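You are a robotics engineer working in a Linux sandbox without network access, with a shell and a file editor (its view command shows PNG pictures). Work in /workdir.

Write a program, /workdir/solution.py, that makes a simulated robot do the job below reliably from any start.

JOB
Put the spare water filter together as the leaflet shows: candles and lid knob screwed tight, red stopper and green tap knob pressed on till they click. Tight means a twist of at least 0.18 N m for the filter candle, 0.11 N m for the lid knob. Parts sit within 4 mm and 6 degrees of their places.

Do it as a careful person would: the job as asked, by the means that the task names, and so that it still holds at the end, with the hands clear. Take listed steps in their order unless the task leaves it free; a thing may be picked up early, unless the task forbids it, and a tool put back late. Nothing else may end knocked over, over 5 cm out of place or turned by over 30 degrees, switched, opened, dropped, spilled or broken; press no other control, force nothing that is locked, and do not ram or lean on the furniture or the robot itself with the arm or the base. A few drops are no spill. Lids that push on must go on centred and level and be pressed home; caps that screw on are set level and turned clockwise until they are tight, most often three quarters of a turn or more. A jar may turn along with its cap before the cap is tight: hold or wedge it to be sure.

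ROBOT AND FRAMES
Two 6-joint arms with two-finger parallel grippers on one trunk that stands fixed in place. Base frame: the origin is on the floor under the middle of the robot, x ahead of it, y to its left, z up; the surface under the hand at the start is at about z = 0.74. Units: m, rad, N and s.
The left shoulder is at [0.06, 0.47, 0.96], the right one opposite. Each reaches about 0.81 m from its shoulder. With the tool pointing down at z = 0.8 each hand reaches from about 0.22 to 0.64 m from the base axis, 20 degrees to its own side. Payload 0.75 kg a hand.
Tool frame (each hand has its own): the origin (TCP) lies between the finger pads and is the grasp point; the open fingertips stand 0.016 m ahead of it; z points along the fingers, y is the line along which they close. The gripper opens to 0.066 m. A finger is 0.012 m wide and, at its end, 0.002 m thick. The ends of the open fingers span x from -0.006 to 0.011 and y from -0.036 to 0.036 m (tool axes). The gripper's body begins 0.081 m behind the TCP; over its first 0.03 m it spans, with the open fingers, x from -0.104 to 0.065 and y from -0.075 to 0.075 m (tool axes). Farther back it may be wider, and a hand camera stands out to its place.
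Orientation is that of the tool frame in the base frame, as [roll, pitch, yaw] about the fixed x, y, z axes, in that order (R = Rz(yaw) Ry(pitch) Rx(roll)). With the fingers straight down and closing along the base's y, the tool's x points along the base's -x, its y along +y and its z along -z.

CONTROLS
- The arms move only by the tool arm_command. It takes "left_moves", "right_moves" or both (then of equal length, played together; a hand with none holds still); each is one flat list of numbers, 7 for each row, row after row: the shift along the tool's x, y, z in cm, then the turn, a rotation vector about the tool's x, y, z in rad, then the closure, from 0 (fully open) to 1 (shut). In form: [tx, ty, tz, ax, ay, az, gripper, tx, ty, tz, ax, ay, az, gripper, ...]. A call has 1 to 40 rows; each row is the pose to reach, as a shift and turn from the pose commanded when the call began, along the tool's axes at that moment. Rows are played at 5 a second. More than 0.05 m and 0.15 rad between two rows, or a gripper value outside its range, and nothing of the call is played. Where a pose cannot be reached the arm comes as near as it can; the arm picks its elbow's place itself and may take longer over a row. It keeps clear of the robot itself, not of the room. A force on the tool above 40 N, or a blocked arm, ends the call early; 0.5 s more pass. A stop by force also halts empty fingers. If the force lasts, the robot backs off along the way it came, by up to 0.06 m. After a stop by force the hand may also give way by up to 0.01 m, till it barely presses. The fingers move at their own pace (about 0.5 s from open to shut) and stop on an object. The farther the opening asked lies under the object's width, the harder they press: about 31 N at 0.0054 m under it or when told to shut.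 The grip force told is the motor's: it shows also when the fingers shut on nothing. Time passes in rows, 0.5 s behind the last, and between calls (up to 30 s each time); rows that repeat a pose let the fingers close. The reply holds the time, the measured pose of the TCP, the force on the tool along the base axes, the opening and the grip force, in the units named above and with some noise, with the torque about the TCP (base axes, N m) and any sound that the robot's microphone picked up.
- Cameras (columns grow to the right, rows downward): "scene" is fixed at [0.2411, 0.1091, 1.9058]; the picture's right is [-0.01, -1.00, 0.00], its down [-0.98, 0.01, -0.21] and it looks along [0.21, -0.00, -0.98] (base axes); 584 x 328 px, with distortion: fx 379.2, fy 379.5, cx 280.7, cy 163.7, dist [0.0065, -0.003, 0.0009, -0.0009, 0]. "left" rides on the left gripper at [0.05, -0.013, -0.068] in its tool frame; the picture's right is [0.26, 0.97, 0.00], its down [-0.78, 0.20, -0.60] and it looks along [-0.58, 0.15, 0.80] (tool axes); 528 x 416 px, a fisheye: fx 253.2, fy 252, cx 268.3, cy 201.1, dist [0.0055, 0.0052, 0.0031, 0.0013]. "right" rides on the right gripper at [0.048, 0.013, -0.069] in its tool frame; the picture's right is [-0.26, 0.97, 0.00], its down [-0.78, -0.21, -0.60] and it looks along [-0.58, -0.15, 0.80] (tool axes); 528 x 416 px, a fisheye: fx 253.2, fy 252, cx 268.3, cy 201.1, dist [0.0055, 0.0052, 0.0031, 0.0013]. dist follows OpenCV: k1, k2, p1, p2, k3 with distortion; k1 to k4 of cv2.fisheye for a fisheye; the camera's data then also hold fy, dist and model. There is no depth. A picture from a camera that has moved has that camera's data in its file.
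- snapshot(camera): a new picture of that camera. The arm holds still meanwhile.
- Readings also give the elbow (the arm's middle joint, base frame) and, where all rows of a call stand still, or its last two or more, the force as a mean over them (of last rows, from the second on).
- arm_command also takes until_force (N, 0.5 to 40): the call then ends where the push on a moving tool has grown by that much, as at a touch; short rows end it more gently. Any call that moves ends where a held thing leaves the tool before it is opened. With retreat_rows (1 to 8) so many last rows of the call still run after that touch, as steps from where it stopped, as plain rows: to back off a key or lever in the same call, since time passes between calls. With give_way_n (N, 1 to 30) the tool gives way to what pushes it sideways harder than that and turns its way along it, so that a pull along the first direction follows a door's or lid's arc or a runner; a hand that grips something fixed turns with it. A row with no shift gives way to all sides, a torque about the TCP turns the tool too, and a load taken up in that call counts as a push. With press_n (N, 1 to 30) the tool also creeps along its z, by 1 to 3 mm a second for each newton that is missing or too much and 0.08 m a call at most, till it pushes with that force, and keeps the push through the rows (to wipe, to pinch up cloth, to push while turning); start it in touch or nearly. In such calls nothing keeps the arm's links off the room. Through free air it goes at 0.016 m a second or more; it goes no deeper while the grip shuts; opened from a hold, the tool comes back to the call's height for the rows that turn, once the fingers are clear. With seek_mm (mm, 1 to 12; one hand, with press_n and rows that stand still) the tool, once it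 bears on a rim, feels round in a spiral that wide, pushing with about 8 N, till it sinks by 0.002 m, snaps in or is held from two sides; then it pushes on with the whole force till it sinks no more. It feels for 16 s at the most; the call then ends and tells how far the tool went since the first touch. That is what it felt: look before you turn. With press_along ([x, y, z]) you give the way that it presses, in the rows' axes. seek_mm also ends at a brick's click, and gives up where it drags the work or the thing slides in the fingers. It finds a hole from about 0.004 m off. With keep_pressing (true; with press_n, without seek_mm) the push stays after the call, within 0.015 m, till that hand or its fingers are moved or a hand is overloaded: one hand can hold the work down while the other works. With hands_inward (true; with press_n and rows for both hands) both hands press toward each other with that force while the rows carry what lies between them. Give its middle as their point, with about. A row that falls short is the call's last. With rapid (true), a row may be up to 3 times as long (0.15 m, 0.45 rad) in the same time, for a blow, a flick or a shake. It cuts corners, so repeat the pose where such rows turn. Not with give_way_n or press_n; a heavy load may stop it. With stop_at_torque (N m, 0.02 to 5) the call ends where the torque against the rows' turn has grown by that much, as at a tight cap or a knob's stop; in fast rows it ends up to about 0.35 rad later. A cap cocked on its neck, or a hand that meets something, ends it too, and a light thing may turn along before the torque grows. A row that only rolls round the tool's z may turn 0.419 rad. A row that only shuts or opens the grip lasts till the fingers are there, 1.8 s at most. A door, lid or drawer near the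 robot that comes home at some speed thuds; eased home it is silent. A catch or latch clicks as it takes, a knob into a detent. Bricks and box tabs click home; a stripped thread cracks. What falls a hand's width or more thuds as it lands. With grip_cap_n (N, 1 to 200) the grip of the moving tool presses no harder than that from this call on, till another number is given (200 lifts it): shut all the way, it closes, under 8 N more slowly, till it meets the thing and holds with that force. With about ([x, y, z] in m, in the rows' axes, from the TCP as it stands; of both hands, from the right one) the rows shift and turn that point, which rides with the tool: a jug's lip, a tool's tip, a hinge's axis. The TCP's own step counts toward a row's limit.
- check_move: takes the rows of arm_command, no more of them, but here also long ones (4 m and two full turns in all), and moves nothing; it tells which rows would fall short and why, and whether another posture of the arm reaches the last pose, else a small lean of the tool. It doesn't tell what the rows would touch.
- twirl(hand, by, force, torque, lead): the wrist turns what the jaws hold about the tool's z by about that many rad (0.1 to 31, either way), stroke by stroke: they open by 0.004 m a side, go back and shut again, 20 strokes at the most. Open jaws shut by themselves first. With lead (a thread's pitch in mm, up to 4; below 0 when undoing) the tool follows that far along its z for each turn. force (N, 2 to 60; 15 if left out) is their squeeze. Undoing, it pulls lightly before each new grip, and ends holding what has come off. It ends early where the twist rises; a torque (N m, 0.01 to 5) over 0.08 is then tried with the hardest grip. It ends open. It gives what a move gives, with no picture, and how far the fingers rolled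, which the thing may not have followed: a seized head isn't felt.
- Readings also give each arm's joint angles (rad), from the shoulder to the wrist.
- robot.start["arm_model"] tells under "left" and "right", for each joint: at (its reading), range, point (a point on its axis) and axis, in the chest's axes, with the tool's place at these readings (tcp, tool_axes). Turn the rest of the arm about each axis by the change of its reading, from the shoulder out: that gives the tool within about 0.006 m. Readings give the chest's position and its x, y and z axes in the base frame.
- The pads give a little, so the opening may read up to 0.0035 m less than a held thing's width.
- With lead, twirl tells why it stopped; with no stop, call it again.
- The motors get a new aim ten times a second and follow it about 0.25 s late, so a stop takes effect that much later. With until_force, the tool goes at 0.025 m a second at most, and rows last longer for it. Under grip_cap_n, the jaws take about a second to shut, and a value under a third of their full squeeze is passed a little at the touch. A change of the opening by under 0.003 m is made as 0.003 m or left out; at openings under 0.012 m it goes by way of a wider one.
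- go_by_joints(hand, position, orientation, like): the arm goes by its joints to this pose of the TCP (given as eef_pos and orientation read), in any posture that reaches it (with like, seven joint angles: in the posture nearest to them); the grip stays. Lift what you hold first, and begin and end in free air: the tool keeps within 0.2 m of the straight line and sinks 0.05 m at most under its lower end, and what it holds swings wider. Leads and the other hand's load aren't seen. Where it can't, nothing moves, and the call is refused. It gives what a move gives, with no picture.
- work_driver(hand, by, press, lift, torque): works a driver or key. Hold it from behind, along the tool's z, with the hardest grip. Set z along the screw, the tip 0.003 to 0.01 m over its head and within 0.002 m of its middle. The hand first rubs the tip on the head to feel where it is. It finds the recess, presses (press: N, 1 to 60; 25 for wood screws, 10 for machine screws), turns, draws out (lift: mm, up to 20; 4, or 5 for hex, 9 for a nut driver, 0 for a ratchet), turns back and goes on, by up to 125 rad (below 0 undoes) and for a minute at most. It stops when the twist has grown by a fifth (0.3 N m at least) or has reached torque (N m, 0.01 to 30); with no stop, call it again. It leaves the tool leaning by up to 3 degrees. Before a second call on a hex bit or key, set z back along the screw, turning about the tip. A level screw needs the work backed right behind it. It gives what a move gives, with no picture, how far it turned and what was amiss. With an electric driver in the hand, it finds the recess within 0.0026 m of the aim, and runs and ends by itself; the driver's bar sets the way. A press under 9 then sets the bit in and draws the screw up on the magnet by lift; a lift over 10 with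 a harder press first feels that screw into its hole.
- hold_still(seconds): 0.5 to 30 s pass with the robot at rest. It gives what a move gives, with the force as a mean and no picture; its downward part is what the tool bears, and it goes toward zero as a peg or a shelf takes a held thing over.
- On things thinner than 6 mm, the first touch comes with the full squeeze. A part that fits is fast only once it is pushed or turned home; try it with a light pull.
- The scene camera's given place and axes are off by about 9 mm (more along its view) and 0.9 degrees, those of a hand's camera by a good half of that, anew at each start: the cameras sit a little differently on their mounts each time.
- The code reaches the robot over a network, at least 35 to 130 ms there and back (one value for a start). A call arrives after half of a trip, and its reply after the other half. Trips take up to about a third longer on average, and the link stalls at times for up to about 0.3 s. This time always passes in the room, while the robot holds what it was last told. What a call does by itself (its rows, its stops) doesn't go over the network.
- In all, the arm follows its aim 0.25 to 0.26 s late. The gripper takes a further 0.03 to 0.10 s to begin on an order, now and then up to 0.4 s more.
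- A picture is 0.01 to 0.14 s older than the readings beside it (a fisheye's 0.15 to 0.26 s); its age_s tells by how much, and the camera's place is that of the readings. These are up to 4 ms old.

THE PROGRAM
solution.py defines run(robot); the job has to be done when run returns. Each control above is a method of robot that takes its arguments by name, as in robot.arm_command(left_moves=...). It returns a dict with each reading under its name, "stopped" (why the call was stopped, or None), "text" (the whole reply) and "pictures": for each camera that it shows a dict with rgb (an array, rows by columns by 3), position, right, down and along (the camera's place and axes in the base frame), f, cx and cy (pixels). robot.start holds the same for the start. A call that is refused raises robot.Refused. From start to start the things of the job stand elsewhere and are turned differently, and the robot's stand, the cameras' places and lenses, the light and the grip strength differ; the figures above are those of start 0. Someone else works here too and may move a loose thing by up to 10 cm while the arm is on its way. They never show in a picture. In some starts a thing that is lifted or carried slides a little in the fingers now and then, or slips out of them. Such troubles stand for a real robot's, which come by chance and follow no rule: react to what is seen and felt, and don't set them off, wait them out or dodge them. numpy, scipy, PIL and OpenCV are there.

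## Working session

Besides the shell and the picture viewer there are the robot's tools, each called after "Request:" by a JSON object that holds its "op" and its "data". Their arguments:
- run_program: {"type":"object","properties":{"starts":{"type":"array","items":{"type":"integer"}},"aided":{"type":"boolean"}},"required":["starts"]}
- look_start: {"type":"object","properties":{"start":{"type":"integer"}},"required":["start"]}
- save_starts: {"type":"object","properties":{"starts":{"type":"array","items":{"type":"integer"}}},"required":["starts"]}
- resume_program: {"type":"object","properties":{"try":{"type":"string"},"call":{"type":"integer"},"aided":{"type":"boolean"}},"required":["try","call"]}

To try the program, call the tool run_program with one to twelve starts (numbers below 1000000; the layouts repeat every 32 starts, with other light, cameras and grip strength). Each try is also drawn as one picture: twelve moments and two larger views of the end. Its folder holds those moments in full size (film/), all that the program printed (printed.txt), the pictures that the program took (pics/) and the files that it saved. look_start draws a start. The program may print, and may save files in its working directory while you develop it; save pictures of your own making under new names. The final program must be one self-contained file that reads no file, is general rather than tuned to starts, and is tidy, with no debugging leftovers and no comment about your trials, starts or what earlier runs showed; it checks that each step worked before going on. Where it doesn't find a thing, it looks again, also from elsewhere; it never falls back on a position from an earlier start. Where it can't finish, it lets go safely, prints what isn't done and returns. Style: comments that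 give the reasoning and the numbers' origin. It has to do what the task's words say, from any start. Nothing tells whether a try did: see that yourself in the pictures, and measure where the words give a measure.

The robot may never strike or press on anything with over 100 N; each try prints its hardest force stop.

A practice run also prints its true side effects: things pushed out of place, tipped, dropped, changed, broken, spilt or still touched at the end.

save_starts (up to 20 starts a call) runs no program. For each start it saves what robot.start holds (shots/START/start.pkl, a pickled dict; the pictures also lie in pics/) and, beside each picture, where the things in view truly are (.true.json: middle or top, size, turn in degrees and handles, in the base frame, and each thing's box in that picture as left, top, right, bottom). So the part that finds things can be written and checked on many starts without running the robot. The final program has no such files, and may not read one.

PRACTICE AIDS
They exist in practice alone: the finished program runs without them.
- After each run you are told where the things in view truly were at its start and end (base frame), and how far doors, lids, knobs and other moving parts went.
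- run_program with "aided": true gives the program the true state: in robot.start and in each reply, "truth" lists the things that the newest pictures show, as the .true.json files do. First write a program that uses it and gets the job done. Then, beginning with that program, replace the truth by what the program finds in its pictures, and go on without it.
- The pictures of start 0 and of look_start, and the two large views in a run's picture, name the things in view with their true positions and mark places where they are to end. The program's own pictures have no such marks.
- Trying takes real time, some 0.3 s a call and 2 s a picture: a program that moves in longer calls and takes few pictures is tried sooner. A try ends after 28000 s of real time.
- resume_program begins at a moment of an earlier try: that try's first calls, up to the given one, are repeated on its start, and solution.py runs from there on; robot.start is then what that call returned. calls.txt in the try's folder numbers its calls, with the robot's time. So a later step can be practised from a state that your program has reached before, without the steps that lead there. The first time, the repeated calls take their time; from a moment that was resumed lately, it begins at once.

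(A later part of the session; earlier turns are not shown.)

```bash
cd /workdir && cat src/e_plan.py
```

```text
# ----------------------------------------------------------------------------
# Planning: grasps, resting places, routes and the building site
# ----------------------------------------------------------------------------

# The gripper's body in the tool frame (rail, motor, camera, wrist), and the middle line of the forearm.
BODY = np.vstack([Block((-28, -75, -105), (28, 75, -78)).skin(12 * MM),
                  Block((-118, -25, -135), (-28, 25, -92)).skin(15 * MM),
                  Block((44, -36, -97), (66, 36, -68)).skin(12 * MM), cylinder(40, -220, -135).skin(18 * MM)])
BODY_CORNERS = BODY[ConvexHull(BODY).vertices]
FOREARM_LINE, FOREARM_RADIUS = np.linspace(0.1, FOREARM, 6)[:, None] * UP, 0.04
# The plate on which the arms stand ends here, toward the table and upward.
PLATE_FRONT, PLATE_TOP = 0.18, 0.84
FAR = 0.07  # beyond this a gap is simply wide
TIP_ROOM = 1 * MM  # kept between the fingertips and the table
PARK = np.array([-0.1, -0.55, 1.9, 0, 1.75, 0])
TURNS = spin("z", np.arange(0, 360, 15) * DEG)
LEANS = np.r_[0, np.outer([5, 10, 20, 30, 35, 40, 45, 50, 60, 75, 90], [1, -1]).ravel()] * DEG
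STACK = Kind("filter", [cylinder(81, 0, 245)])  # the room that the finished filter takes
HOP = 3.0  # the cost of setting a thing down and taking it anew, in units of Arm.strain


class Hold:
    """How a kind of thing is held, in mm: the point `pad` (tool x, z) goes to this radius and height on the thing,
    which is `width` thick there, and the fingers open by `play` more. The hand may lean about the line of closing;
    when seating, by `lean` degrees at most. That line is level, or slants by `slant` degrees at most. The hand comes
    from the thing's top end, or from its foot if `end` is 180."""

    def __init__(self, radius, height, width, pad, lean=0, play=22, slant=8, end=0):
        self.width, self.lean, self.slant = width * MM, lean * DEG, slant * DEG
        self.opening = min(self.width + play * MM, FULL_OPENING)
        self.release = min(self.width + 10 * MM, FULL_OPENING)
        # The full squeeze comes 5.4 mm under the width, and the pads give by 3.5 mm; under 12 mm the jaws simply shut.
        self.squeeze = self.width - 10 * MM if width > 22 else 0
        sides = shift(y=np.unique([-radius, radius]) * MM, z=height * MM) @ spin("x", end * DEG)
        points = (TURNS[:, None] @ sides).reshape(-1, 4, 4)
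        # Tool poses in the thing's frame, by lean and by direction.
        self.grasps = points @ (spin("y", np.pi - LEANS) @ shift(-pad[0] * MM, 0, -pad[1] * MM))[:, None]


# Parts that are screwed lie on the tool's axis (pad x = 0) and are held without lean, so that the wrist can turn them;
# the candle by the fingertips, so that the fingers turn clear of the chamber's rim. A seal stays round if held by its wall.
HOLDS = {CROCK: Hold(75, 108, 6, (3, 4), 45), TAP_KNOB: Hold(0, 11, 23, (3, 8), 20),
         CARTRIDGE: Hold(0, 62, 44, (3, 5), 20), COLLAR: Hold(73.5, 14, 14.5, (3, 9), 30),
         CHAMBER: Hold(74, 84, 4, (3, 4), 30), STOPPER: Hold(0, 32, 14, (3, 10), 20), SEAL: Hold(14, 8, 9, (4.3, 14.5), 20, 14),
         CANDLE: Hold(0, 66, 34.5, (0, 11)), LID: Hold(0, 28, 22.5, (3, 11), 30), LID_KNOB: Hold(0, 11, 31, (0, 10))}
# Shallow holds with little play, which only serve to bring a thing out of a tight or far spot.
PINCHES = {TAP_KNOB: [Hold(0, 14, 23, (4, 14), play=12)], LID_KNOB: [Hold(0, 15, 31, (4, 14), play=12)],
           CARTRIDGE: [Hold(0, 66, 44, (4, 12), play=12)], SEAL: [Hold(0, 6, 33, (4, 13), play=15)],
           STOPPER: [Hold(0, height, 14, (4, 13), play=10, slant=31, end=end) for height in (21, 28, 36) for end in (0, 180)],
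           CANDLE: [Hold(0, height, 35, (4, 12), play=12, slant=46, end=end) for height in (14, 40, 66) for end in (0, 180)]}


def finger_points(opening):
    """Points along the fingers' edges. Touches on the table put the tips 3 mm beyond where the camera sees them end."""
    corners = finger_corners(opening, 3)
    corners[:, 0, :, 2] += 3 * MM
    return corners.reshape(-1, 3)


def hand_points(opening):
    return np.vstack([finger_points(opening), BODY])


def lean_of(T):
    return np.arccos(np.clip(-T[..., 2, 2], -1, 1))


def off_table(T, opening):
    """Tool poses, raised as far as it takes to keep the fingertips off the table."""
    lowest = apply(T, finger_points(opening).reshape(2, -1, 3)[:, :28].reshape(-1, 3))[..., 2].min(-1)
    return shift(z=np.maximum(TABLE + TIP_ROOM - lowest, 0)) @ T


def gaps(points, things):
    """How far each point is from the things and from the robot's plate."""
    flat = points.reshape(-1, 3)
    gap = np.minimum(np.maximum(flat[:, 0] - PLATE_FRONT, flat[:, 2] - PLATE_TOP), FAR)
    for thing in things:
        offset = flat - thing.middle
        near = np.flatnonzero(np.einsum("ni,ni->n", offset, offset) < (thing.kind.reach + FAR) ** 2)
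        if len(near):
            gap[near] = np.minimum(gap[near], thing.distance(flat[near]))
    return gap.reshape(points.shape[:-1])


def arm_gaps(arm, q, riding, things):
    """For each posture the gaps of the points that ride with the tool, and of the forearm; then the lowest height."""
    chain = arm.chain(q + arm.offsets)
    points, forearm = apply(arm.base @ chain[-1], riding), apply(arm.base @ chain[2], FOREARM_LINE)
    to_trunk = np.maximum(norm((points - arm.shoulder)[..., :2]) - 0.1, points[..., 2] - arm.shoulder[2] - 0.05)
    return (np.c_[np.minimum(gaps(points, things), to_trunk), gaps(forearm, things) - FOREARM_RADIUS],
            points[..., 2].min(1) - TABLE)


def reach_cost(arm, T, hold):
    """How good tool poses are for an arm. It must also reach 3 cm higher, keep its body off the table and not lean so
    far that the camera looks over the work; and it had best point straight down."""
    cost = np.full(T.shape[:-2], np.inf)
    ok = (abs(T[..., 2, 1]) < np.sin(hold.slant)) & (T[..., 2, 0] > -0.75)
    ok[ok] = apply(T[ok], BODY_CORNERS)[..., 2].min(-1) > TABLE + 0.008
    T = T[ok]
    cost[ok] = (np.maximum(arm.strain(arm.ik(T)), arm.strain(arm.ik(shift(z=0.03) @ T)))
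                + (lean_of(T) / (30 * DEG)) ** 2)
    return cost


def pose_cost(arm, T, hold, opening, things, slack=0.0):
    """reach_cost, plus a cost for all that comes within 1 cm of the hand, there or on the last 3 cm down. The
    gripper's body is known less exactly than the fingers, so it counts as 5 mm larger."""
    cost = reach_cost(arm, T, hold)
    for height in (0, 0.03):
        ok = np.isfinite(cost)
        if ok.any():
            gap, _ = arm_gaps(arm, arm.ik(shift(z=height) @ T[ok]), hand_points(opening), things)
            gap[:, -len(BODY) - len(FOREARM_LINE):] -= 5 * MM
            cost[ok] += np.where(gap.min(1) > 0.5 * MM - slack, 0.15 * (np.maximum(1 - gap / 0.01, 0) ** 3).sum(1), np.inf)
    return cost


def footprint(points):
    """The cells under the hull of these points."""
    cells = np.round((points[:, :2] - CELLS[0, 0, :2]) / CELL)[:, ::-1].astype(np.int32)
    return cv2.fillConvexPoly(np.zeros(CELLS.shape[:2], np.uint8), cv2.convexHull(cells), 1)


def room_beside(taken):
    return CELL * cv2.distanceTransform((taken == 0).astype(np.uint8), cv2.DIST_L2, 5)


def cell_of(place):
    index = np.round((place[..., :2] - CELLS[0, 0, :2]) / CELL).astype(int)
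    return tuple(np.moveaxis(np.clip(index, 0, np.array(CELLS.shape[:2]) - 1), -1, 0))


class Seat:
    """Where a thing belongs: a pose in its carrier's frame (or the base frame). If keyed, its turn matters too."""

    def __init__(self, carrier, offset, keyed=False):
        self.carrier, self.offset, self.keyed = carrier, offset, keyed

    @property
    def T(self):
        return self.offset if self.carrier is None else self.carrier.T @ self.offset


class Move:
    """One pick and place: the cheapest of a hold's grasps (or of those given), and the seat or resting place that it leads to."""

    def __init__(self, thing, arm, hold, costs, target, grasps=None):
        self.thing, self.arm, self.hold, self.target, self.cost = thing, arm, hold, target, costs.min()
        self.grasp = (hold.grasps if grasps is None else grasps)[np.unravel_index(costs.argmin(), costs.shape)]

    @property
    def tool(self):
        return off_table(self.thing.T @ self.grasp, self.hold.opening)

    @property
    def pinched(self):
        """The thing's pose in the tool frame once the pads, closing now, have brought what they hold to their middle."""
        held = inv(self.arm.tool) @ self.thing.T
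        return shift(y=-apply(held, self.grasp[:3, 3])[1]) @ held


def cheapest(moves):
    return min((move for move in moves if np.isfinite(move.cost)), key=lambda move: move.cost, default=None)


class Planner:
    def __init__(self, arms):
        self.arms, self.world, self.table = arms, [], None

    def standing(self, *without):
        return [thing for thing in self.world if thing.arm is None and thing not in without]

    def things(self, kind):
        return [thing for thing in self.world if thing.kind is kind]

    def costs_at(self, arm, thing, hold, T, opening, without=None):
        """pose_cost of each grasp on the thing, were it to lie at T. The table must not keep the pads off the thing."""
        tools = off_table(T @ hold.grasps, opening)
        raised = (tools - T @ hold.grasps)[..., 2, 3]
        cost = pose_cost(arm, tools, hold, opening, self.standing(thing, without) + [Thing(thing.kind, T)])
        return np.where(raised < max(5.5 * MM, hold.width / 5 + MM), cost + (raised / (5 * MM)) ** 2, np.inf)

    def resting_places(self, thing):
        """Seats where a thing can be set down: free spots on the table, and the holder's free holes if it has a stud.
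        Spots where it has rested before are left out, so that no plan goes round in a circle."""
        kind, others = thing.kind, self.standing(thing)
        rest = shift(*-apply(kind.rests[0], kind.middle)[:2]) @ kind.rests[0]
        upright = rest[2, 2] > 0.9
        taken = sum(footprint(apply(other.T, other.kind.skin)) for other in others)
        room = np.minimum(room_beside(taken), self.table + (0.01 if upright else -0.01)) - (kind.radius if upright else kind.reach)
        for spot in thing.rested:
            room[norm((CELLS - spot)[..., :2]) < 0.03] = 0
        step = 5 if upright else 9
        # 3 cm of room lets the fingers in from any side; the big parts are taken by their tops and need less.
        cells = CELLS[::step, ::step][((room > (0.012 if kind.reach > 0.07 else 0.03)) & (CELLS[..., 0] < 0.62))[::step, ::step]]
        seats = [Seat(None, shift(*cell) @ turn @ rest) for cell in cells for turn in TURNS[::24 if upright else 3]]
        for holder in [] if upright else self.things(HOLDER):
            holes = [Seat(holder, hole @ shift(z=-kind.stud)) for hole in HOLDER_HOLES]
            seats += [hole for hole in holes if gaps(hole.T[:3, 3] + np.array([[0, 0, 0.03]]),
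                                                     self.standing(thing, holder)).min() > 0.025]
        return seats

    def next_move(self, thing, seat=None, takers=(), keep_clear=None):
        """The first move on the cheapest way of a thing to its seat.

        One grasp does not always serve: a thing may have to change hands, or be stood up, so it may rest on the way.
        Without a seat, it is to end where one of the takers can take it and the map keep_clear allows it."""
        hold = HOLDS[thing.kind]
        pick = {arm: self.costs_at(arm, thing, hold, thing.T, hold.opening) for arm in self.arms}
        finish = {arm: np.full(hold.grasps.shape[:2], np.inf) for arm in self.arms}
        if seat:
            fit = abs(LEANS) <= hold.lean + 1e-6
            for arm in self.arms:
                finish[arm][fit] = self.costs_at(arm, thing, hold, seat.T, hold.release)[fit]
            if not np.isfinite(list(finish.values())).any():
                return self.make_room(thing, seat.T, [hold])
        moves = [Move(thing, arm, hold, pick[arm] + (finish[arm] if seat and seat.keyed else finish[arm].min(1)[:, None]), seat)
                 for arm in self.arms]
        if min(move.cost for move in moves) > HOP + 1:
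            moves += self.detours(thing, pick, finish, takers, keep_clear)
        return (cheapest(moves) or self.way_out(thing, norm(CELLS - thing.middle) - 0.06)
                or self.make_room(thing, thing.T, [hold] + PINCHES.get(thing.kind, [])))

    def detours(self, thing, pick, finish, takers, keep_clear):
        """Moves for next_move that lead by way of a resting place. A thing is round, so all that a grasp carries from
        one place to the next is its lean, and the cost from each place on comes out of a few rounds of minima."""
        hold, places = HOLDS[thing.kind], self.resting_places(thing)
        if not places or not np.isfinite(list(pick.values())).any():
            return []
        poses = np.array([place.T for place in places])
        tools = poses[:, None, None] @ hold.grasps[:, ::1 if poses[0, 2, 2] < 0.9 else 3]
        detour = norm(poses[:, :2, 3] - thing.middle[:2])[:, None]
        cost = {arm: reach_cost(arm, tools, hold).min(2) + detour for arm in self.arms}
        stay = np.full(len(places), np.inf)
        if takers:
            allowed = keep_clear[cell_of(apply(poses, thing.kind.middle))] > thing.kind.reach + 0.015
            stay[allowed] = np.min([cost[arm][allowed].min(1) for arm in takers], 0)
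        checked = np.zeros(len(places), bool)
        while True:
            onward = stay
            for _ in range(3):
                carried = {arm: np.minimum(finish[arm].min(1), HOP + (cost[arm] + onward[:, None]).min(0)) for arm in cost}
                onward = np.min([stay] + [(cost[arm] + carried[arm]).min(1) for arm in cost], 0)
            totals = [HOP + (pick[arm].min(1) + cost[arm]).min(1) + onward for arm in cost]
            side, k = np.unravel_index(np.argmin(totals), np.shape(totals))
            if checked[k] or not np.isfinite(totals[side][k]):
                arm = self.arms[side]
                return [Move(thing, arm, hold, HOP + pick[arm] + cost[arm][k][:, None] + onward[k], places[k])]
            # So far that place was judged by reach alone; now its neighbours count too.
            checked[k] = True
            for arm in cost:
                cost[arm][k] = self.costs_at(arm, thing, hold, poses[k], hold.opening).min(1) + detour[k]
            if np.isfinite(stay[k]):
                stay[k] = min(cost[arm][k].min() for arm in takers)

    def way_out(self, thing, keep_clear):
        """A move, by any hold, to an open place where the thing is easy to take and the map keep_clear allows it."""
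        proper = HOLDS[thing.kind]
        places = [place for place in self.resting_places(thing)
                  if not place.carrier and keep_clear[cell_of(apply(place.T, thing.kind.middle))] > thing.kind.reach + 0.015]
        if not places:
            return None
        poses = np.array([place.T for place in places])
        tools = poses[:, None, None] @ proper.grasps[np.isin(abs(LEANS), (0, 90 * DEG)), ::3]
        crowding = np.maximum(1 - gaps(poses[:, :3, 3] + 0.02 * UP, self.standing(thing)) / FAR, 0)
        moves = []
        for arm in self.arms:
            ease = reach_cost(arm, tools, proper).min((1, 2)) + 3 * norm(poses[:, :3, 3] - thing.middle) + crowding
            for hold in [proper] + PINCHES.get(thing.kind, []):
                pick = self.costs_at(arm, thing, hold, thing.T, hold.opening) + (hold is not proper)
                if np.isfinite(pick).any():
                    rough = ease + (pick.min(1) + reach_cost(arm, poses[:, None, None] @ hold.grasps[:, ::3], hold).min(2)).min(1)
                    for k in np.argsort(rough)[:8]:
                        put = self.costs_at(arm, thing, hold, poses[k], hold.opening).min(1)
                        moves.append(Move(thing, arm, hold, pick + put[:, None] + ease[k], places[k]))
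        return cheapest(moves)

    def make_room(self, thing, T, holds):
        """A move that takes away what keeps the hands from a thing at T; if no single thing does, the nearest one."""
        spot = apply(T, thing.kind.middle)
        loose = [other for other in self.standing(thing) if other.kind in HOLDS and other.kind is not CROCK and not other.fitted]
        loose.sort(key=lambda other: norm(other.middle - spot) - other.kind.reach)
        for other in loose[:4]:
            best = cheapest(Move(Thing(thing.kind, T), arm, hold, self.costs_at(arm, thing, hold, T, hold.opening, other), None)
                            for arm in self.arms for hold in holds)
            move = best and self.way_out(other, room_beside(footprint(apply(best.tool, hand_points(best.hold.opening)))))
            if move:
                return move
        move = loose and norm(loose[0].middle - spot) < 0.15 and self.way_out(loose[0], norm(CELLS - spot) - 0.08)
        if not move:
            raise Trouble(f"no way was found to take the {thing.name} where it has to go")
        return move

    def seating_turn(self, arm, seat):
        """The seat, turned about its axis as suits the arm and its present hold best, or None if no turn does. The hold
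        is a few millimetres off the planned one, so the margins of the plan may be used up here."""
        thing = arm.held
        turns = np.eye(4)[None] if seat.keyed else spin("z", np.arange(0, 360, 5) * DEG)
        tools = seat.T @ turns @ inv(thing.T)
        cost = pose_cost(arm, tools, thing.hold, thing.hold.release, self.standing(), 4 * MM)
        if not np.isfinite(cost.min()):
            return None
        if thing.kind in (CANDLE, LID_KNOB) and seat.carrier and seat.carrier.fitted:
            cost += 0.3 * arm.sign * np.nan_to_num(arm.ik(tools)[:, 5])  # room for a long first stroke of screwing
        return Seat(seat.carrier, seat.offset @ turns[cost.argmin()], seat.keyed)

    def place_aside(self, arm):
        """The nearest resting place that suits the present hold on a thing."""
        thing, places = arm.held, self.resting_places(arm.held)
        poses = np.array([place.T for place in places]).reshape(-1, 1, 4, 4)
        cost = reach_cost(arm, poses @ TURNS @ inv(thing.T), thing.hold).min(1) + 3 * norm(poses[:, 0, :3, 3] - arm.tool[:3, 3])
        for k in np.argsort(cost)[:20]:
            if self.seating_turn(arm, places[k]):
                return places[k]
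        raise Trouble(f"there is no place to put the {thing.name} down")

    def column(self, arm, T):
        """Postures from T upward in steps of 2.5 cm; where reach runs out, the hand leans away from the shoulder."""
        outward = np.arctan2(*(T[:2, 3] - arm.shoulder[:2])[::-1])
        leans = shift(*T[:3, 3]) @ spin("z", outward) @ spin("y", -np.arange(0, 50, 2.5) * DEG) @ spin("z", -outward)
        q = arm.ik(shift(z=np.arange(0, 0.23, 0.025))[:, None] @ leans @ shift(*-T[:3, 3]) @ T)
        strain = arm.strain(q) + 0.1 * np.arange(len(leans))
        postures = [q[0, 0]]
        for level, costs in zip(q[1:], strain[1:]):
            if not np.isfinite(costs.min()) or abs(level[costs.argmin()] - postures[-1]).max() > 0.6:
                break
            postures.append(level[costs.argmin()])
        return np.array(postures)

    def veering(self, arm, column, riding):
        """A column that steps sideways, 6 mm a level, till it keeps 15 mm from things; it ends where it is blocked."""
        things, aside = self.standing(), np.zeros(3)
        postures, least = [column[0]], min(arm_gaps(arm, column[:1], riding, things)[0].min(), 2 * MM) - 1.5 * MM
        for level in column[1:]:
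            options = aside + np.vstack([np.zeros(3), 6 * MM * circle(8)])
            q = arm.ik(shift(*options.T) @ arm.fk(level))
            reached = np.isfinite(arm.strain(q))
            if not reached.any():
                break
            options, q = options[reached], q[reached]
            gap = arm_gaps(arm, q, riding, things)[0].min(1)
            k = np.argmax(np.minimum(gap, 0.015) - 0.2 * norm(options))
            if gap[k] < least:
                break
            aside = options[k]
            postures.append(q[k])
        return np.array(postures)

    def route(self, arm, goal):
        """A way to the tool pose goal as three lines of postures: up, across and down."""
        things, riding = self.standing(), hand_points(arm.width)
        if arm.held:
            skin = arm.held.kind.skin
            riding = np.vstack([riding, apply(arm.held.T, skin[::len(skin) // 400 + 1])])

        def across(a, b):
            """The cost of a straight line of postures. It keeps 2 cm from things, as the arm trails and sags by about
            1 cm, and if long stays 11 cm over the table, above all that somebody may have moved unseen."""
            length = norm(np.diff(apply(arm.fk(np.linspace(a, b, 9)), BODY[::40]), axis=0)).max(1).sum()
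            gap, height = arm_gaps(arm, np.linspace(a, b, int(length / 0.012) + 2), riding, things)
            need = min(0.02, 0.002 + length / 4)
            if min(gap.min(), height.min()) < need / 3:
                return np.inf
            return length + 50 * max(need - gap.min(), 0) + 10 * max(min(0.11, length / 2) - height.min(), 0)

        up, down = (self.veering(arm, self.column(arm, T), riding) for T in (arm.tool, goal))
        best = (np.inf, 0, 0, [])
        for i, j in sorted(np.ndindex(len(up), len(down)), key=sum):
            if 0.025 * (i + j) + norm(arm.fk(up[i])[:3, 3] - arm.fk(down[j])[:3, 3]) < best[0] - 0.05:
                best = min(best, (0.025 * (i + j) + across(up[i], down[j]), i, j, []))
        if best[0] > 1.2:
            # No good straight line: try by way of a posture that is drawn in and high.
            for share, (shoulder, elbow, pitch) in ((s, p) for s in (0.5, 0, 1) for p in ((-0.5, 1.6, 1.6), (-0.7, 1.4, 1.7))):
                via = up[-1] + share * (down[-1] - up[-1])
                via[1:5] = shoulder, elbow, 0, pitch
                cost = 0.025 * (len(up) + len(down)) + across(up[-1], via) + across(via, down[-1])
                if cost < best[0]:
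                    best = (cost, len(up) - 1, len(down) - 1, [via])
        cost, i, j, via = best
        if not np.isfinite(cost):
            raise Mishap(f"the {arm.side} arm has no free way")
        return up[1:i + 1], np.array(via + [down[j]]), down[:j][::-1]

    def viewpoint(self, place, distance=0.13, arms=None, unlike=()):
        """An arm and a tool pose from which a place shows ahead of the fingers, from another side than `unlike` views."""
        leans = np.concatenate([np.eye(4)[None]] + [TURNS[::2] @ spin("y", a * DEG) for a in (15, 30, 45)])
        axes = (leans[:, None] @ spin("y", np.pi) @ TURNS[::2]).reshape(-1, 4, 4)
        tools = np.concatenate([shift(*place) @ axes @ shift(-0.02, 0, -distance - more) for more in (0, 0.06)])
        options = []
        for arm in arms or self.arms:
            q, eyes = arm.ik(tools), (tools @ arm.mount)[:, :3, 3]
            cost = (arm.strain(q) + (angle_between(eyes - place, UP) / (30 * DEG)) ** 2 + 8 * norm(eyes - place)
                    + 0.1 * abs(q - arm.q).sum(1) + 0.5 * (abs(arm.q - PARK).max() < 0.1))
            for view in unlike:
                cost += 4 * np.exp(-(angle_between(eyes - place, view.camera[:3, 3] - place) / (20 * DEG)) ** 2)
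            for k in np.argsort(np.nan_to_num(cost, nan=np.inf))[:40]:
                if np.isfinite(cost[k]):
                    gap, height = arm_gaps(arm, q[k][None], hand_points(FULL_OPENING), self.standing())
                    hidden = any(solid.hides(apply(inv(thing.T), place[None]), apply(inv(thing.T), eyes[k]))[0]
                                 for thing in self.standing() if thing.distance(place[None])[0] > 2 * MM
                                 for solid in thing.kind.solids)
                    if min(gap.min(), height[0] - 0.02) > 0.02:
                        options.append((cost[k] + 5 * hidden, arm, tools[k]))
        if not options:
            return None
        return min(options, key=lambda option: option[0])[1:]

    def in_the_way(self, crock, site):
        """The things that must move before the crock is drawn to the site, each with the arms that are to take it
        later and a map of where it may go: those on the crock's way, and those the finished filter would put out of reach."""
        room, stack = self.swept(crock, site), [Thing(STACK, shift(*site))]
        found = []
        for thing in self.standing(crock):
            if thing.kind in HOLDS and not thing.fitted:
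                hold = HOLDS[thing.kind]
                # The lid knob needs the right arm, which alone can point down over the site.
                takers = self.arms if thing.kind in (TAP_KNOB, CARTRIDGE, COLLAR, LID) else self.arms[1:]
                tools = off_table(thing.T @ hold.grasps, hold.opening)
                early = thing.kind in (TAP_KNOB, CARTRIDGE, COLLAR, CHAMBER)
                now = min(pose_cost(arm, tools, hold, hold.opening, []).min() for arm in self.arms)
                later = min(pose_cost(arm, tools, hold, hold.opening, [] if early else stack).min() for arm in takers)
                if room[footprint(apply(thing.T, thing.kind.skin)) > 0].min(initial=1) < 0.012 or later > now + 2:
                    aside = np.minimum(room, norm(CELLS - site) - 0.17)
                    found.append((thing, takers, aside * ((CELLS[..., 1] < site[1]) | (len(takers) > 1))))
        return sorted(found, key=lambda entry: entry[0].middle[1])  # from the right, which frees the middle for handing over

    def swept(self, crock, site):
        """For each cell, its distance from the ground over which the crock and its tap slide to the site."""
        taken = 0
        for solids in (crock.kind.solids[:1], TAP):
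            skin = apply(crock.T, np.vstack([solid.skin(20 * MM) for solid in solids]))
            taken = taken | footprint(np.vstack([skin, skin + site - crock.T[:3, 3] * [1, 1, 0] - TABLE * UP]))
        return room_beside(taken)

    def choose_site(self, crock):
        """Where to build. A hand that points down reaches 0.55 m at the height of the lid knob, and the sockets lie 3 cm
        off the middle, so the site should be within 0.49 m of the right shoulder, and then as near the left as can be."""
        peg = apply(crock.T, PEG[:3, 3]) - crock.T[:3, 3]
        right, left = (norm((CELLS - SHOULDER[side])[..., :2]) for side in ("right", "left"))
        cost = (np.maximum(right - 0.47, 0) / 0.025) ** 2 + (np.maximum(left - 0.57, 0) / 0.05) ** 2
        cost[(self.table < CROCK.radius + 5 * MM) | (CELLS[..., 0] < PLATE_FRONT + max(0.11, 0.045 - peg[0]))] = np.inf
        prints = {thing: footprint(apply(thing.T, thing.kind.skin)) > 0 for thing in self.standing(crock)}
        options = []
        for k in np.argsort(cost[::2, ::2], None)[:150]:
            site, total = CELLS[::2, ::2].reshape(-1, 3)[k], cost[::2, ::2].flat[k]
            room = self.swept(crock, site)
            for thing, cells in prints.items():
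                gap = room[cells].min(initial=1)
                if thing.kind in HOLDS:
                    total += (gap < 0.012) * (3 if thing.kind.reach > 0.07 else 1)
                else:
                    total += np.inf if gap < 0.008 else max(0.035 - gap, 0) / 0.01
            options.append((total, k))
        total, k = min(options)
        if not np.isfinite(total):
            raise Trouble("there is no room to build within the arms' reach")
        return CELLS[::2, ::2].reshape(-1, 3)[k]

    def drag_leg(self, crock, site):
        """The grasp (as a move) and the shift that bring the crock farthest toward the site. The grasp is on the
        leading side of the rim, so that the crock trails straight behind it."""
        way, hold = (site - crock.T[:3, 3]) * [1, 1, 0], HOLDS[CROCK]
        leading = hold.grasps[abs(LEANS) <= hold.lean + 1e-6]
        leading = leading[(abs(leading[..., 1, 1]) > 0.999) & (leading[..., 1, 3] > 0)]  # those on the +y side
        headings = np.arctan2(way[1], way[0]) - np.pi / 2 + np.array([0, 8, -8]) * DEG
        tools = (shift(*crock.T[:3, 3]) @ spin("z", headings)[:, None] @ leading).reshape(-1, 4, 4)
        shares, options = np.linspace(0, 1, 11), []
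        others = [thing for thing in self.standing() if thing.root is not crock]
        for arm in self.arms:
            cost = np.array([pose_cost(arm, shift(*way * share) @ tools, hold, hold.opening, others) for share in shares])
            cost += np.repeat([0, 0.5, 0.5], len(leading))
            worst = np.maximum.accumulate(cost) + 40 * norm(way) * (1 - shares[:, None]) + HOP * (shares[:, None] < 1)
            leg = way * shares[1 + worst[1:].min(1).argmin()]
            options.append((Move(crock, arm, hold, worst[1:].min(0), None, inv(crock.T) @ tools), leg))
        move, leg = min(options, key=lambda option: option[0].cost)
        if not np.isfinite(move.cost):
            raise Trouble("no arm can draw the crock nearer")
        return move, leg
```

```bash
cd /workdir && cat src/f_hands.py
```

```text
# ----------------------------------------------------------------------------
# Looking, taking and setting down
# ----------------------------------------------------------------------------

# Tool places (x, y, z), yaws and leans from which the right hand's camera sees its half of the table from all sides; the
# left hand takes the mirror image. They differ in every joint, which is what shows the joints' offsets.
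SURVEY = [(0.24, -0.50, 0.99, -0.2, 0.0), (0.46, -0.56, 0.96, 1.5, 0.0), (0.50, -0.38, 0.98, -0.5, -0.1),
          (0.42, -0.30, 0.96, 0.9, 0.45), (0.30, -0.28, 1.08, 0.5, -0.25), (0.20, -0.22, 0.98, 0.0, 0.1),
          (0.27, -0.06, 0.98, 1.0, 0.0), (0.43, -0.10, 0.98, -1.2, -0.1), (0.44, -0.13, 0.97, 2.5, -0.2)]
# Freedoms for adjust(): a thing that was seen before, one seen a moment ago, one that may sit askew on its seat, and one
# in the hand, which the pads centre and square up.
NEARBY = np.array([2 * MM, 2 * MM, 1.5 * MM, 0.01, 0.01, 0.05])
JUST_SEEN = np.array([0.7 * MM, 0.7 * MM, 0.7 * MM, 0.003, 0.003, 0.01])
ASKEW = np.array([3 * MM, 3 * MM, 3 * MM, 0.04, 0.04, 0.1])
IN_HAND = np.array([1.5 * MM, 0.7 * MM, 1 * MM, 0.007, 0.01, 0.01])
# Where a hole is felt for, from where it is seen. The holes leave about 1 mm of play all round.
PECKS = np.vstack([np.zeros(3), 1.6 * MM * circle(6), 3 * MM * circle(10)])
# The push while screwing (N). With a friction of 0.35 at the chamber's radius it keeps the chamber or the lid from
# turning along up to 0.4 N m, twice the twist asked for.
PUSH = 16


def upright(T):
    return shift(*T[:3, 3]) @ spin("z", np.arctan2(T[1, 0], T[0, 0]))


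class Hands(Planner):
    def __init__(self, robot):
        self.link = Link(robot)
        super().__init__([Arm(self.link, side) for side in ("left", "right")])

    # Moving

    def travel(self, arm, T):
        """Take the tool to T, with the other arm out of the way."""
        for other in self.arms:
            if other is not arm:
                self.park(other)
        self.go(arm, T)
        arm.settle(T, 2 * MM)

    def park(self, arm):
        if abs(arm.q - PARK).max() > 0.1:
            self.go(arm, arm.fk(PARK))

    def go(self, arm, T):
        for line, speed in zip(self.route(arm, T), (0.025, 0.04, 0.02)):
            stopped = len(line) and arm.follow(arm.lead(line), speed)
            if stopped:
                raise Mishap(f"the {arm.side} arm was stopped: {stopped}")

    def lower(self, arm, T, near=5 * MM, force=6):
        """Go down to T, or till something bears with that force. Returns how far above T the tool stays.

        Friction sets the robot's own gentle stops off in free air, so from `near` on the arm goes in steps of 1.3 mm,
        each of which adds 8 N at most."""
        point = np.zeros(3) if arm.held is None else arm.held.T[:3, 3]
        goal = apply(T, point)

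        def height():
            return apply(arm.tool, point)[2] - goal[2]

        if height() > near + 2 * MM and arm.glide(shift(z=near) @ T, until_force=15):
            return height()
        free = arm.load
        for _ in range(int(height() / MM) + 6):
            before = height()
            if before < 0.6 * MM or arm.sink(point, goal, min(before, 1.3 * MM)):
                break
            if arm.load - free > force and before - height() < 0.6 * MM:
                break
        return height()

    def above(self, arm, T, height):
        """T raised by that height, or by as much of it as the arm reaches."""
        raised = shift(z=np.linspace(height, 0, 6)) @ T
        return raised[np.argmax(np.isfinite(arm.strain(arm.ik(raised))))]

    # Looking

    def look(self, arm):
        arm.play(arm.aim[None])  # the picture is older than the readings, so the arm has to be at rest before it
        return View(arm, self.link.call("snapshot", camera=arm.side)["pictures"][arm.side])

    def views_of(self, place, count, distance=0.13, arms=None):
        views = []
        for _ in range(count):
            choice = self.viewpoint(place, distance, arms, views)
            if choice:
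                self.travel(*choice)
                choice[0].grip(FULL_OPENING)
                views.append(self.look(choice[0]))
        return views

    def look_round(self):
        places = [np.array([x, y, TABLE + 0.03]) for y in (0.45, 0.25, 0.08, -0.08, -0.25, -0.45) for x in (0.32, 0.56)]
        return [view for place in places for view in self.views_of(place, 1, 0.18)]

    def survey(self):
        views = []
        for arm in self.arms:
            arm.follow([PARK])
        for arm in self.arms:
            for x, y, z, yaw, lean in SURVEY:
                arm.follow([arm.ik(shift(x, y * arm.sign, z) @ spin("z", yaw * arm.sign) @ spin("y", np.pi - lean))])
                views.append(self.look(arm))
            arm.follow([arm.ik(shift(0.35, -0.3 * arm.sign, 1.05) @ spin("y", np.pi)), PARK])
        self.world, missing, self.table = first_sight(views, self.arms)
        if missing:
            missing = share_out(self.look_round(), missing, self.world, self.table > 5 * MM)
        for kind in missing:
            if kind is not LEAFLET:
                raise Trouble(f"the {kind.name} is not to be found")

    def sighted(self, thing, views, freedom=NEARBY, span=10 * MM, least=SEEN):
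        """Refit a thing near where it is believed to be; one that lies on the table is tried end for end too. If it does
        not show there, the belief is left as it was."""
        before, best = thing.T, (-1, thing.T)
        starts = [(before, 0)] + [(before, span)] * (span > 0)
        if thing.arm is None and thing.lies:
            starts.append((shift(*thing.middle) @ spin("z", np.pi) @ shift(*-thing.middle) @ before, span))
        for thing.T, reach in starts:
            match(views, thing, self.world, reach, span / 4 + MM)
            adjust(views, {thing: freedom}, self.world, (16, 10, 5, 3, 2)[thing.arm is None:])
            score = evidence(views, thing, self.world)
            if score > best[0] + 0.1:
                best = (score, thing.T)
        thing.score = best[0]
        thing.T = best[1] if thing.score > least else before
        return thing.score > least

    def confirm(self, thing, views, freedom=NEARBY, span=10 * MM):
        if not self.sighted(thing, views, freedom, span):
            self.find_again(thing)
            raise Mishap(f"the {thing.name} was not where it had been")

    def orient(self, thing):
        """See how the crock or the chamber is turned; the chamber's sockets show from well above it only."""
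        views = self.views_of(apply(thing.T, [0, 0, 0.12 if thing.kind is CROCK else 0.01]), 2, 0.13 if thing.kind is CROCK else 0.2)
        self.confirm(thing, views, ON_TABLE, 0.03)
        find_turn(views, thing, self.world)

    def find_again(self, thing):
        """Look for a thing that is not where it was believed to be: near there first, then over the whole table."""
        last = thing.middle * [1, 1, 0] + TABLE * UP
        views = self.views_of(apply(thing.T, thing.kind.middle) + thing.kind.height / 2 * UP, 3, 0.17)
        group = [other for other in self.world if other.root is thing.root]
        if len(group) > 1:
            # Things that sit on each other are moved together, so the whole group is tried at all places nearby.
            before = thing.root.T
            twin = Thing(thing.kind, thing.T)
            match(views, twin, [other for other in self.world if other not in group], 0.11, 5 * MM)
            thing.root.T = twin.T @ inv(thing.T) @ before
            if self.sighted(thing, views):
                return
            thing.root.T = before
        others = [other for other in self.world if other is not thing]
        if (share_out(views, [thing.kind], others, (self.table > 5 * MM) & (norm(CELLS - last) < 0.2))
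                and share_out(self.look_round(), [thing.kind], others, self.table > 5 * MM)):
            raise Trouble(f"the {thing.name} is not to be found")
        thing.put(others[-1].T)
        thing.marks, thing.fitted = thing.kind.marks, False

    def take_stock(self):
        """Find all small loose things anew, in case one was taken for another or has been moved unseen."""
        loose = [thing for thing in self.standing() if thing.kind.reach < 0.07 and thing.carrier is None]
        world = [thing for thing in self.world if thing not in loose]
        if not share_out(self.look_round(), [thing.kind for thing in loose], world, self.table > 5 * MM):
            self.world = world

    # Taking and setting down

    def grasp(self, move):
        """Close the fingers on a thing, after a look at it from 5 cm over the grasp."""
        arm, thing, hold = move.arm, move.thing, move.hold
        arm.grip(min(hold.opening, FULL_OPENING * (1 - arm.closure)))
        self.travel(arm, self.above(arm, move.tool, 0.05))
        arm.grip(hold.opening)
        expected = move.tool
        self.confirm(thing, [self.look(arm)])
        if norm(untwist(inv(expected) @ move.tool)[3:]) > 30 * DEG:
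            raise Mishap(f"the {thing.name} lies the other way round")
        # The joints stick and slip, now and then by 5 mm at the tool; then the way down is made anew.
        for tolerance in (2.5 * MM, 3.5 * MM, np.inf):
            arm.settle(self.above(arm, move.tool, 0.02))
            if self.lower(arm, move.tool) > 3 * MM:
                raise Mishap(f"the hand met something on its way to the {thing.name}")
            arm.relax()
            if norm((arm.tool - move.tool)[:3, 3] * [0.7, 0.7, 1]) < tolerance:
                break
        self.close_on(arm, thing, hold)

    def grasp_in_place(self, thing):
        """Grasp a thing that is not to be lifted, with the better arm. Returns the move."""
        hold = HOLDS[thing.kind]
        fit = abs(LEANS) <= hold.lean + 1e-6
        move = cheapest(Move(thing, arm, hold, self.costs_at(arm, thing, hold, thing.T, hold.opening)[fit], None, hold.grasps[fit])
                        for arm in self.arms)
        if move is None:
            raise Trouble(f"no hand can get at the {thing.name}")
        self.grasp(move)
        return move

    def haul(self, move, thing, motions):
        """Slide a thing that is grasped by these motions, each counted from where it stood, and let go of it. A drag of
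        10 N makes the waist trail by 3 cm, so each stage is aimed ahead by what the last one trailed."""
        arm, before = move.arm, thing.T
        start = move.thing.T @ inv(move.pinched)
        for stage, motion in enumerate(list(motions) + [motions[-1]] * 5):
            miss = untwist(inv(motion @ start) @ arm.tool)
            arrived = stage >= len(motions) and norm(miss[:2]) < 0.8 * MM and abs(miss[5]) < DEG
            if arrived or arm.follow([arm.ik(motion @ start) + arm.aim - arm.q], 0.01, free=False):
                break
        arm.relax()
        after = arm.tool @ inv(start) @ before
        thing.T = upright(shift(z=before[2, 3] - after[2, 3]) @ after)
        self.back_off(arm)

    def close_on(self, arm, thing, hold):
        arm.grip(hold.squeeze)
        if not -6 * MM < arm.width - hold.width < 4 * MM:
            arm.grip(hold.opening)
            raise Mishap(f"the fingers did not close on the {thing.name}")
        arm.grip_width = arm.width

    def take(self, move):
        """Grasp a thing, lift it and see how it lies in the hand."""
        arm, thing = move.arm, move.thing
        self.grasp(move)
        # What hangs to one side of the pads may pivot between them; what hangs straight below them keeps its tilt.
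        thing.pivots = thing.lies or thing.kind.reach > 0.07
        thing.put(move.pinched, arm=arm)
        arm.held, thing.hold = thing, move.hold
        arm.glide(self.above(arm, arm.tool, 0.03), 0.01)
        view = self.look(arm)
        self.check_hold(arm)
        self.sighted(thing, [view], IN_HAND * ([1, 1, 1, 3, 5, 3] if thing.pivots else 1), span=0, least=0.05)

    def check_hold(self, arm):
        if arm.emptied:
            raise Mishap(f"the {arm.held.name} slipped out of the fingers")

    def look_for_slide(self, arm):
        """See whether the held thing has slid down between the pads, or pivoted. In the filter's shade its colour can
        lead a fit astray, so the belief changes only for a pose whose outline lies clearly better on edges."""
        thing, view = arm.held, self.look(arm)
        self.check_hold(arm)
        before, least = thing.T, support([view], thing, self.world) + 0.15
        freedom = np.r_[0.7 * MM + 3.5 * MM * abs(arm.tool[2, :3]), 0.01, 0.15 if thing.pivots else 0.015, 0.02]
        self.sighted(thing, [view], freedom, span=0, least=0.05)
        if support([view], thing, self.world) < max(least, 0.55):
            thing.T = before
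        return view

    def let_go(self, arm, seat):
        thing = arm.held
        arm.relax()
        thing.put(arm.tool @ thing.T)
        arm.held = None
        self.back_off(arm)
        # A seat centres the thing; on the table it stays where the hand left it.
        astray = np.zeros(2) if seat.carrier else (thing.middle - apply(seat.T, thing.kind.middle))[:2]
        thing.put(shift(*astray) @ seat.T, seat.carrier)

    def back_off(self, arm):
        """Open the fingers as far as leaves them the most room, and rise off what they held."""
        way = self.column(arm, arm.tool)[:2]
        openings = np.minimum(arm.width + np.arange(8, 25, 2) * MM, FULL_OPENING)
        room = [gaps(apply(arm.fk(way), finger_points(opening)), self.standing()).min()
                for opening in openings]
        arm.grip(openings[np.argmax(room)])
        arm.glide(arm.fk(way[-1]), 0.008)

    def hover(self, arm, seat, depth):
        """Carry the held thing to a place over a seat that takes it `depth` deep, and look at both from clear above the
        carrier. Returns the seat as turned to suit the hand."""
        thing, carrier = arm.held, seat.carrier
        turned = self.seating_turn(arm, seat)
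        if turned is None:
            raise Mishap(f"the {thing.name} lies awkwardly in the hand")
        height = max(depth, carrier.kind.height - seat.offset[2, 3] if carrier else 0) + 0.015
        self.travel(arm, self.above(arm, turned.T @ inv(thing.T), height))
        view = self.look_for_slide(arm)
        if carrier and not self.sighted(carrier, [view], JUST_SEEN, span=0, least=0.12) and carrier.in_sight > 50:
            raise Mishap(f"the {carrier.name} is not where it was")
        return turned

    def land(self, arm, T, depth):
        """Lower the held thing from clear above a rim that is `depth` high to the pose T. Returns how far it stays above T."""
        thing = arm.held
        tool = T @ inv(thing.T)
        arm.settle(shift(z=depth + 4 * MM) @ tool)
        arm.trim(thing.T[:3, 3], T[:3, 3])
        height = self.lower(arm, shift(z=-5 * MM) @ tool, depth + 9 * MM) - 5 * MM
        self.check_hold(arm)
        if height < -4.3 * MM:
            raise Mishap(f"nothing is under the {thing.name}")
        if height > depth + 7 * MM:
            raise Mishap(f"something is under the {thing.name}")
        return height

    def feel_in(self, arm, seat, depth):
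        """Lower the held thing into a seat whose rim would keep it `depth` too high. Where it lands on the rim, it is
        lifted and tried a little to the side; dragging it over the rim would turn it in the fingers.

        The camera tells the thing's height to about 2 mm. So a shallow drop may show only against a try that stayed
        higher, and then the lowest try is made again."""
        pecks, tries = list(PECKS), []
        while pecks and len(tries) < 20:
            offset = pecks.pop(0)
            height = self.land(arm, shift(*offset) @ seat.T, depth)
            tries.append((height, offset))
            lowest, best = min(tries, key=lambda pair: pair[0])
            inside = np.clip(max(pair[0] for pair in tries) - 2.2 * MM, depth - 3 * MM, depth - MM)
            if height < inside:
                return
            if lowest < inside and len(tries) % 2 == 0:
                pecks.insert(0, best)
            arm.relax()
            arm.glide(shift(z=6 * MM) @ arm.tool)
        raise Mishap(f"the {arm.held.name} does not go in")

    def set_down(self, arm, place):
        thing = arm.held
        thing.rested.append(apply(place.T, thing.kind.middle))
        depth = thing.kind.stud if place.carrier else 0
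        place = self.hover(arm, place, depth)
        if place.carrier:
            self.feel_in(arm, place, depth)
        elif self.lower(arm, shift(z=-3 * MM) @ place.T @ inv(thing.T), 8 * MM, 4) > 9 * MM:
            raise Mishap(f"something is under the {thing.name}")
        self.let_go(arm, place)

    def free_hands(self):
        """After a mishap: lift the hands off the work, put down what they hold and look for what they have lost."""
        for arm in self.arms:
            thing = arm.held
            if thing:
                arm.relax()
                arm.glide(self.above(arm, arm.tool, 0.025), 0.008)
            elif abs(arm.q - PARK).max() > 0.1:
                arm.relax()
                self.back_off(arm)
            if thing and arm.emptied:
                thing.put(shift(*arm.tool[:2, 3], TABLE) @ thing.kind.rests[0])
                arm.held = None
                self.find_again(thing)
            elif thing:
                self.look_for_slide(arm)
                self.set_down(arm, self.place_aside(arm))

    # Fastening

    def press(self, arm, most):
        """Press the held thing straight down, 2 N harder each time, till it snaps in."""
        start, lead, heard = arm.tool, arm.aim - arm.q, len(self.link.sounds)
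        for force in np.arange(2, 1.5 * most, 2):
            sunk = start[2, 3] - arm.tool[2, 3]
            if "snap" in self.link.sounds[heard:] or arm.load > most or sunk > 6 * MM:
                break
            arm.nudge(arm.ik(shift(z=-sunk) @ start) + lead + arm.spring(force))
        if "snap" not in self.link.sounds[heard:]:
            raise Mishap(f"the {arm.held.name} did not click")

    def turning(self, arm, centre, angles, push=PUSH):
        """Aims that turn the held part on by these angles, clockwise about the upright through centre, and push it down."""
        part = arm.tool @ arm.held.T
        lag = arm.sign * (arm.aim - arm.q)[5]
        parts = shift(*(centre - part[:3, 3])[:2]) @ upright(part) @ spin("z", -lag - np.asarray(angles))
        return arm.ik(parts @ inv(arm.held.T)) + arm.spring(push)

    def regrip(self, arm, centre, roll):
        """Wind the wrist to that roll. The fingers open by 3 mm a side only, since the chamber's rim is near."""
        thing = arm.held
        arm.relax()
        part = shift(*centre[:2], (arm.tool @ thing.T)[2, 3])
        arm.grip(thing.hold.width + 6 * MM)
        arm.follow([np.r_[arm.aim[:5], roll * arm.sign]])
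        # The hand tends to rise as it lets go, which would add up from stroke to stroke.
        goal = (part @ thing.hold.grasps[0, 0])[:3, 3]
        for _ in range(3):
            if arm.tool[2, 3] > goal[2] + MM:
                arm.sink(np.zeros(3), goal, 1.3 * MM)
        arm.trim(np.zeros(3), goal)
        self.close_on(arm, thing, thing.hold)
        thing.T = inv(arm.tool) @ part

    def tighten(self, arm, centre, tight, most):
        """Go on turning in steps, by `most` rad or till the twist, read at rest, passes `tight`. At the thread's end it
        rises by 1.2 N m a rad, so the steps shrink as it grows."""
        twist = 0
        while arm.sign * arm.q[5] < 2.85 and (most > 0 or twist > 0.1):
            step = np.clip((tight - twist) / 2, 0.03, 0.12)
            arm.nudge(self.turning(arm, centre, step), 5)
            twist, most = arm.twist, most - step
            if twist > tight:
                return True
        return False

    def screw(self, arm, turns, tight):
        """Turn the held part down its thread of so many turns till it takes the twist `tight`; thing.turned keeps count.

        The last of the way is made in steps. The robot's own stop on torque is only a guard: it tells no peak, and
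        springs back so that the carrier turns."""
        thing, centre = arm.held, (arm.tool @ arm.held.T)[:3, 3]
        end = 2 * np.pi * turns
        while True:
            arm.nudge(self.turning(arm, centre, 0))
            places = [centre]
            while arm.sign * arm.q[5] < 2.3:
                roll = arm.sign * arm.q[5]
                # Well past the expected end, the thread has caught late or not at all, and steps would take too long.
                run = min(1.55, 2.55 - roll, end - 0.5 - thing.turned if thing.turned < end + 1.5 else 1)
                stopped = run < 0.22 or arm.play(self.turning(arm, centre, np.arange(0.11, run, 0.11)), free=False,
                                                 stop_at_torque=0.16)
                done = (stopped or arm.twist > 0.12) and self.tighten(arm, centre, tight, 0.6)
                self.check_hold(arm)
                thing.turned += max(arm.sign * arm.q[5] - roll, 0.1)
                if done or thing.turned > end + 4 * np.pi:
                    return done
                places.append((arm.tool @ thing.T)[:3, 3])
            # The thread leads the hand round its true axis, so the part seems to circle about that.
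            centre = np.mean(places[:4], 0)
            self.regrip(arm, centre, -2.6)

    def unscrew(self, arm, turns):
        """Turn the held part back till it is sure to be off its thread."""
        thing, centre = arm.held, (arm.tool @ arm.held.T)[:3, 3]
        for _ in range(int(min(thing.turned, 2 * np.pi * turns) + 2)):
            if arm.sign * arm.q[5] < -1.7:
                self.regrip(arm, centre, 2.6)
            arm.play(self.turning(arm, centre, np.linspace(-0.1, -1, 10), 4), free=False)
        thing.turned = 0.0
```

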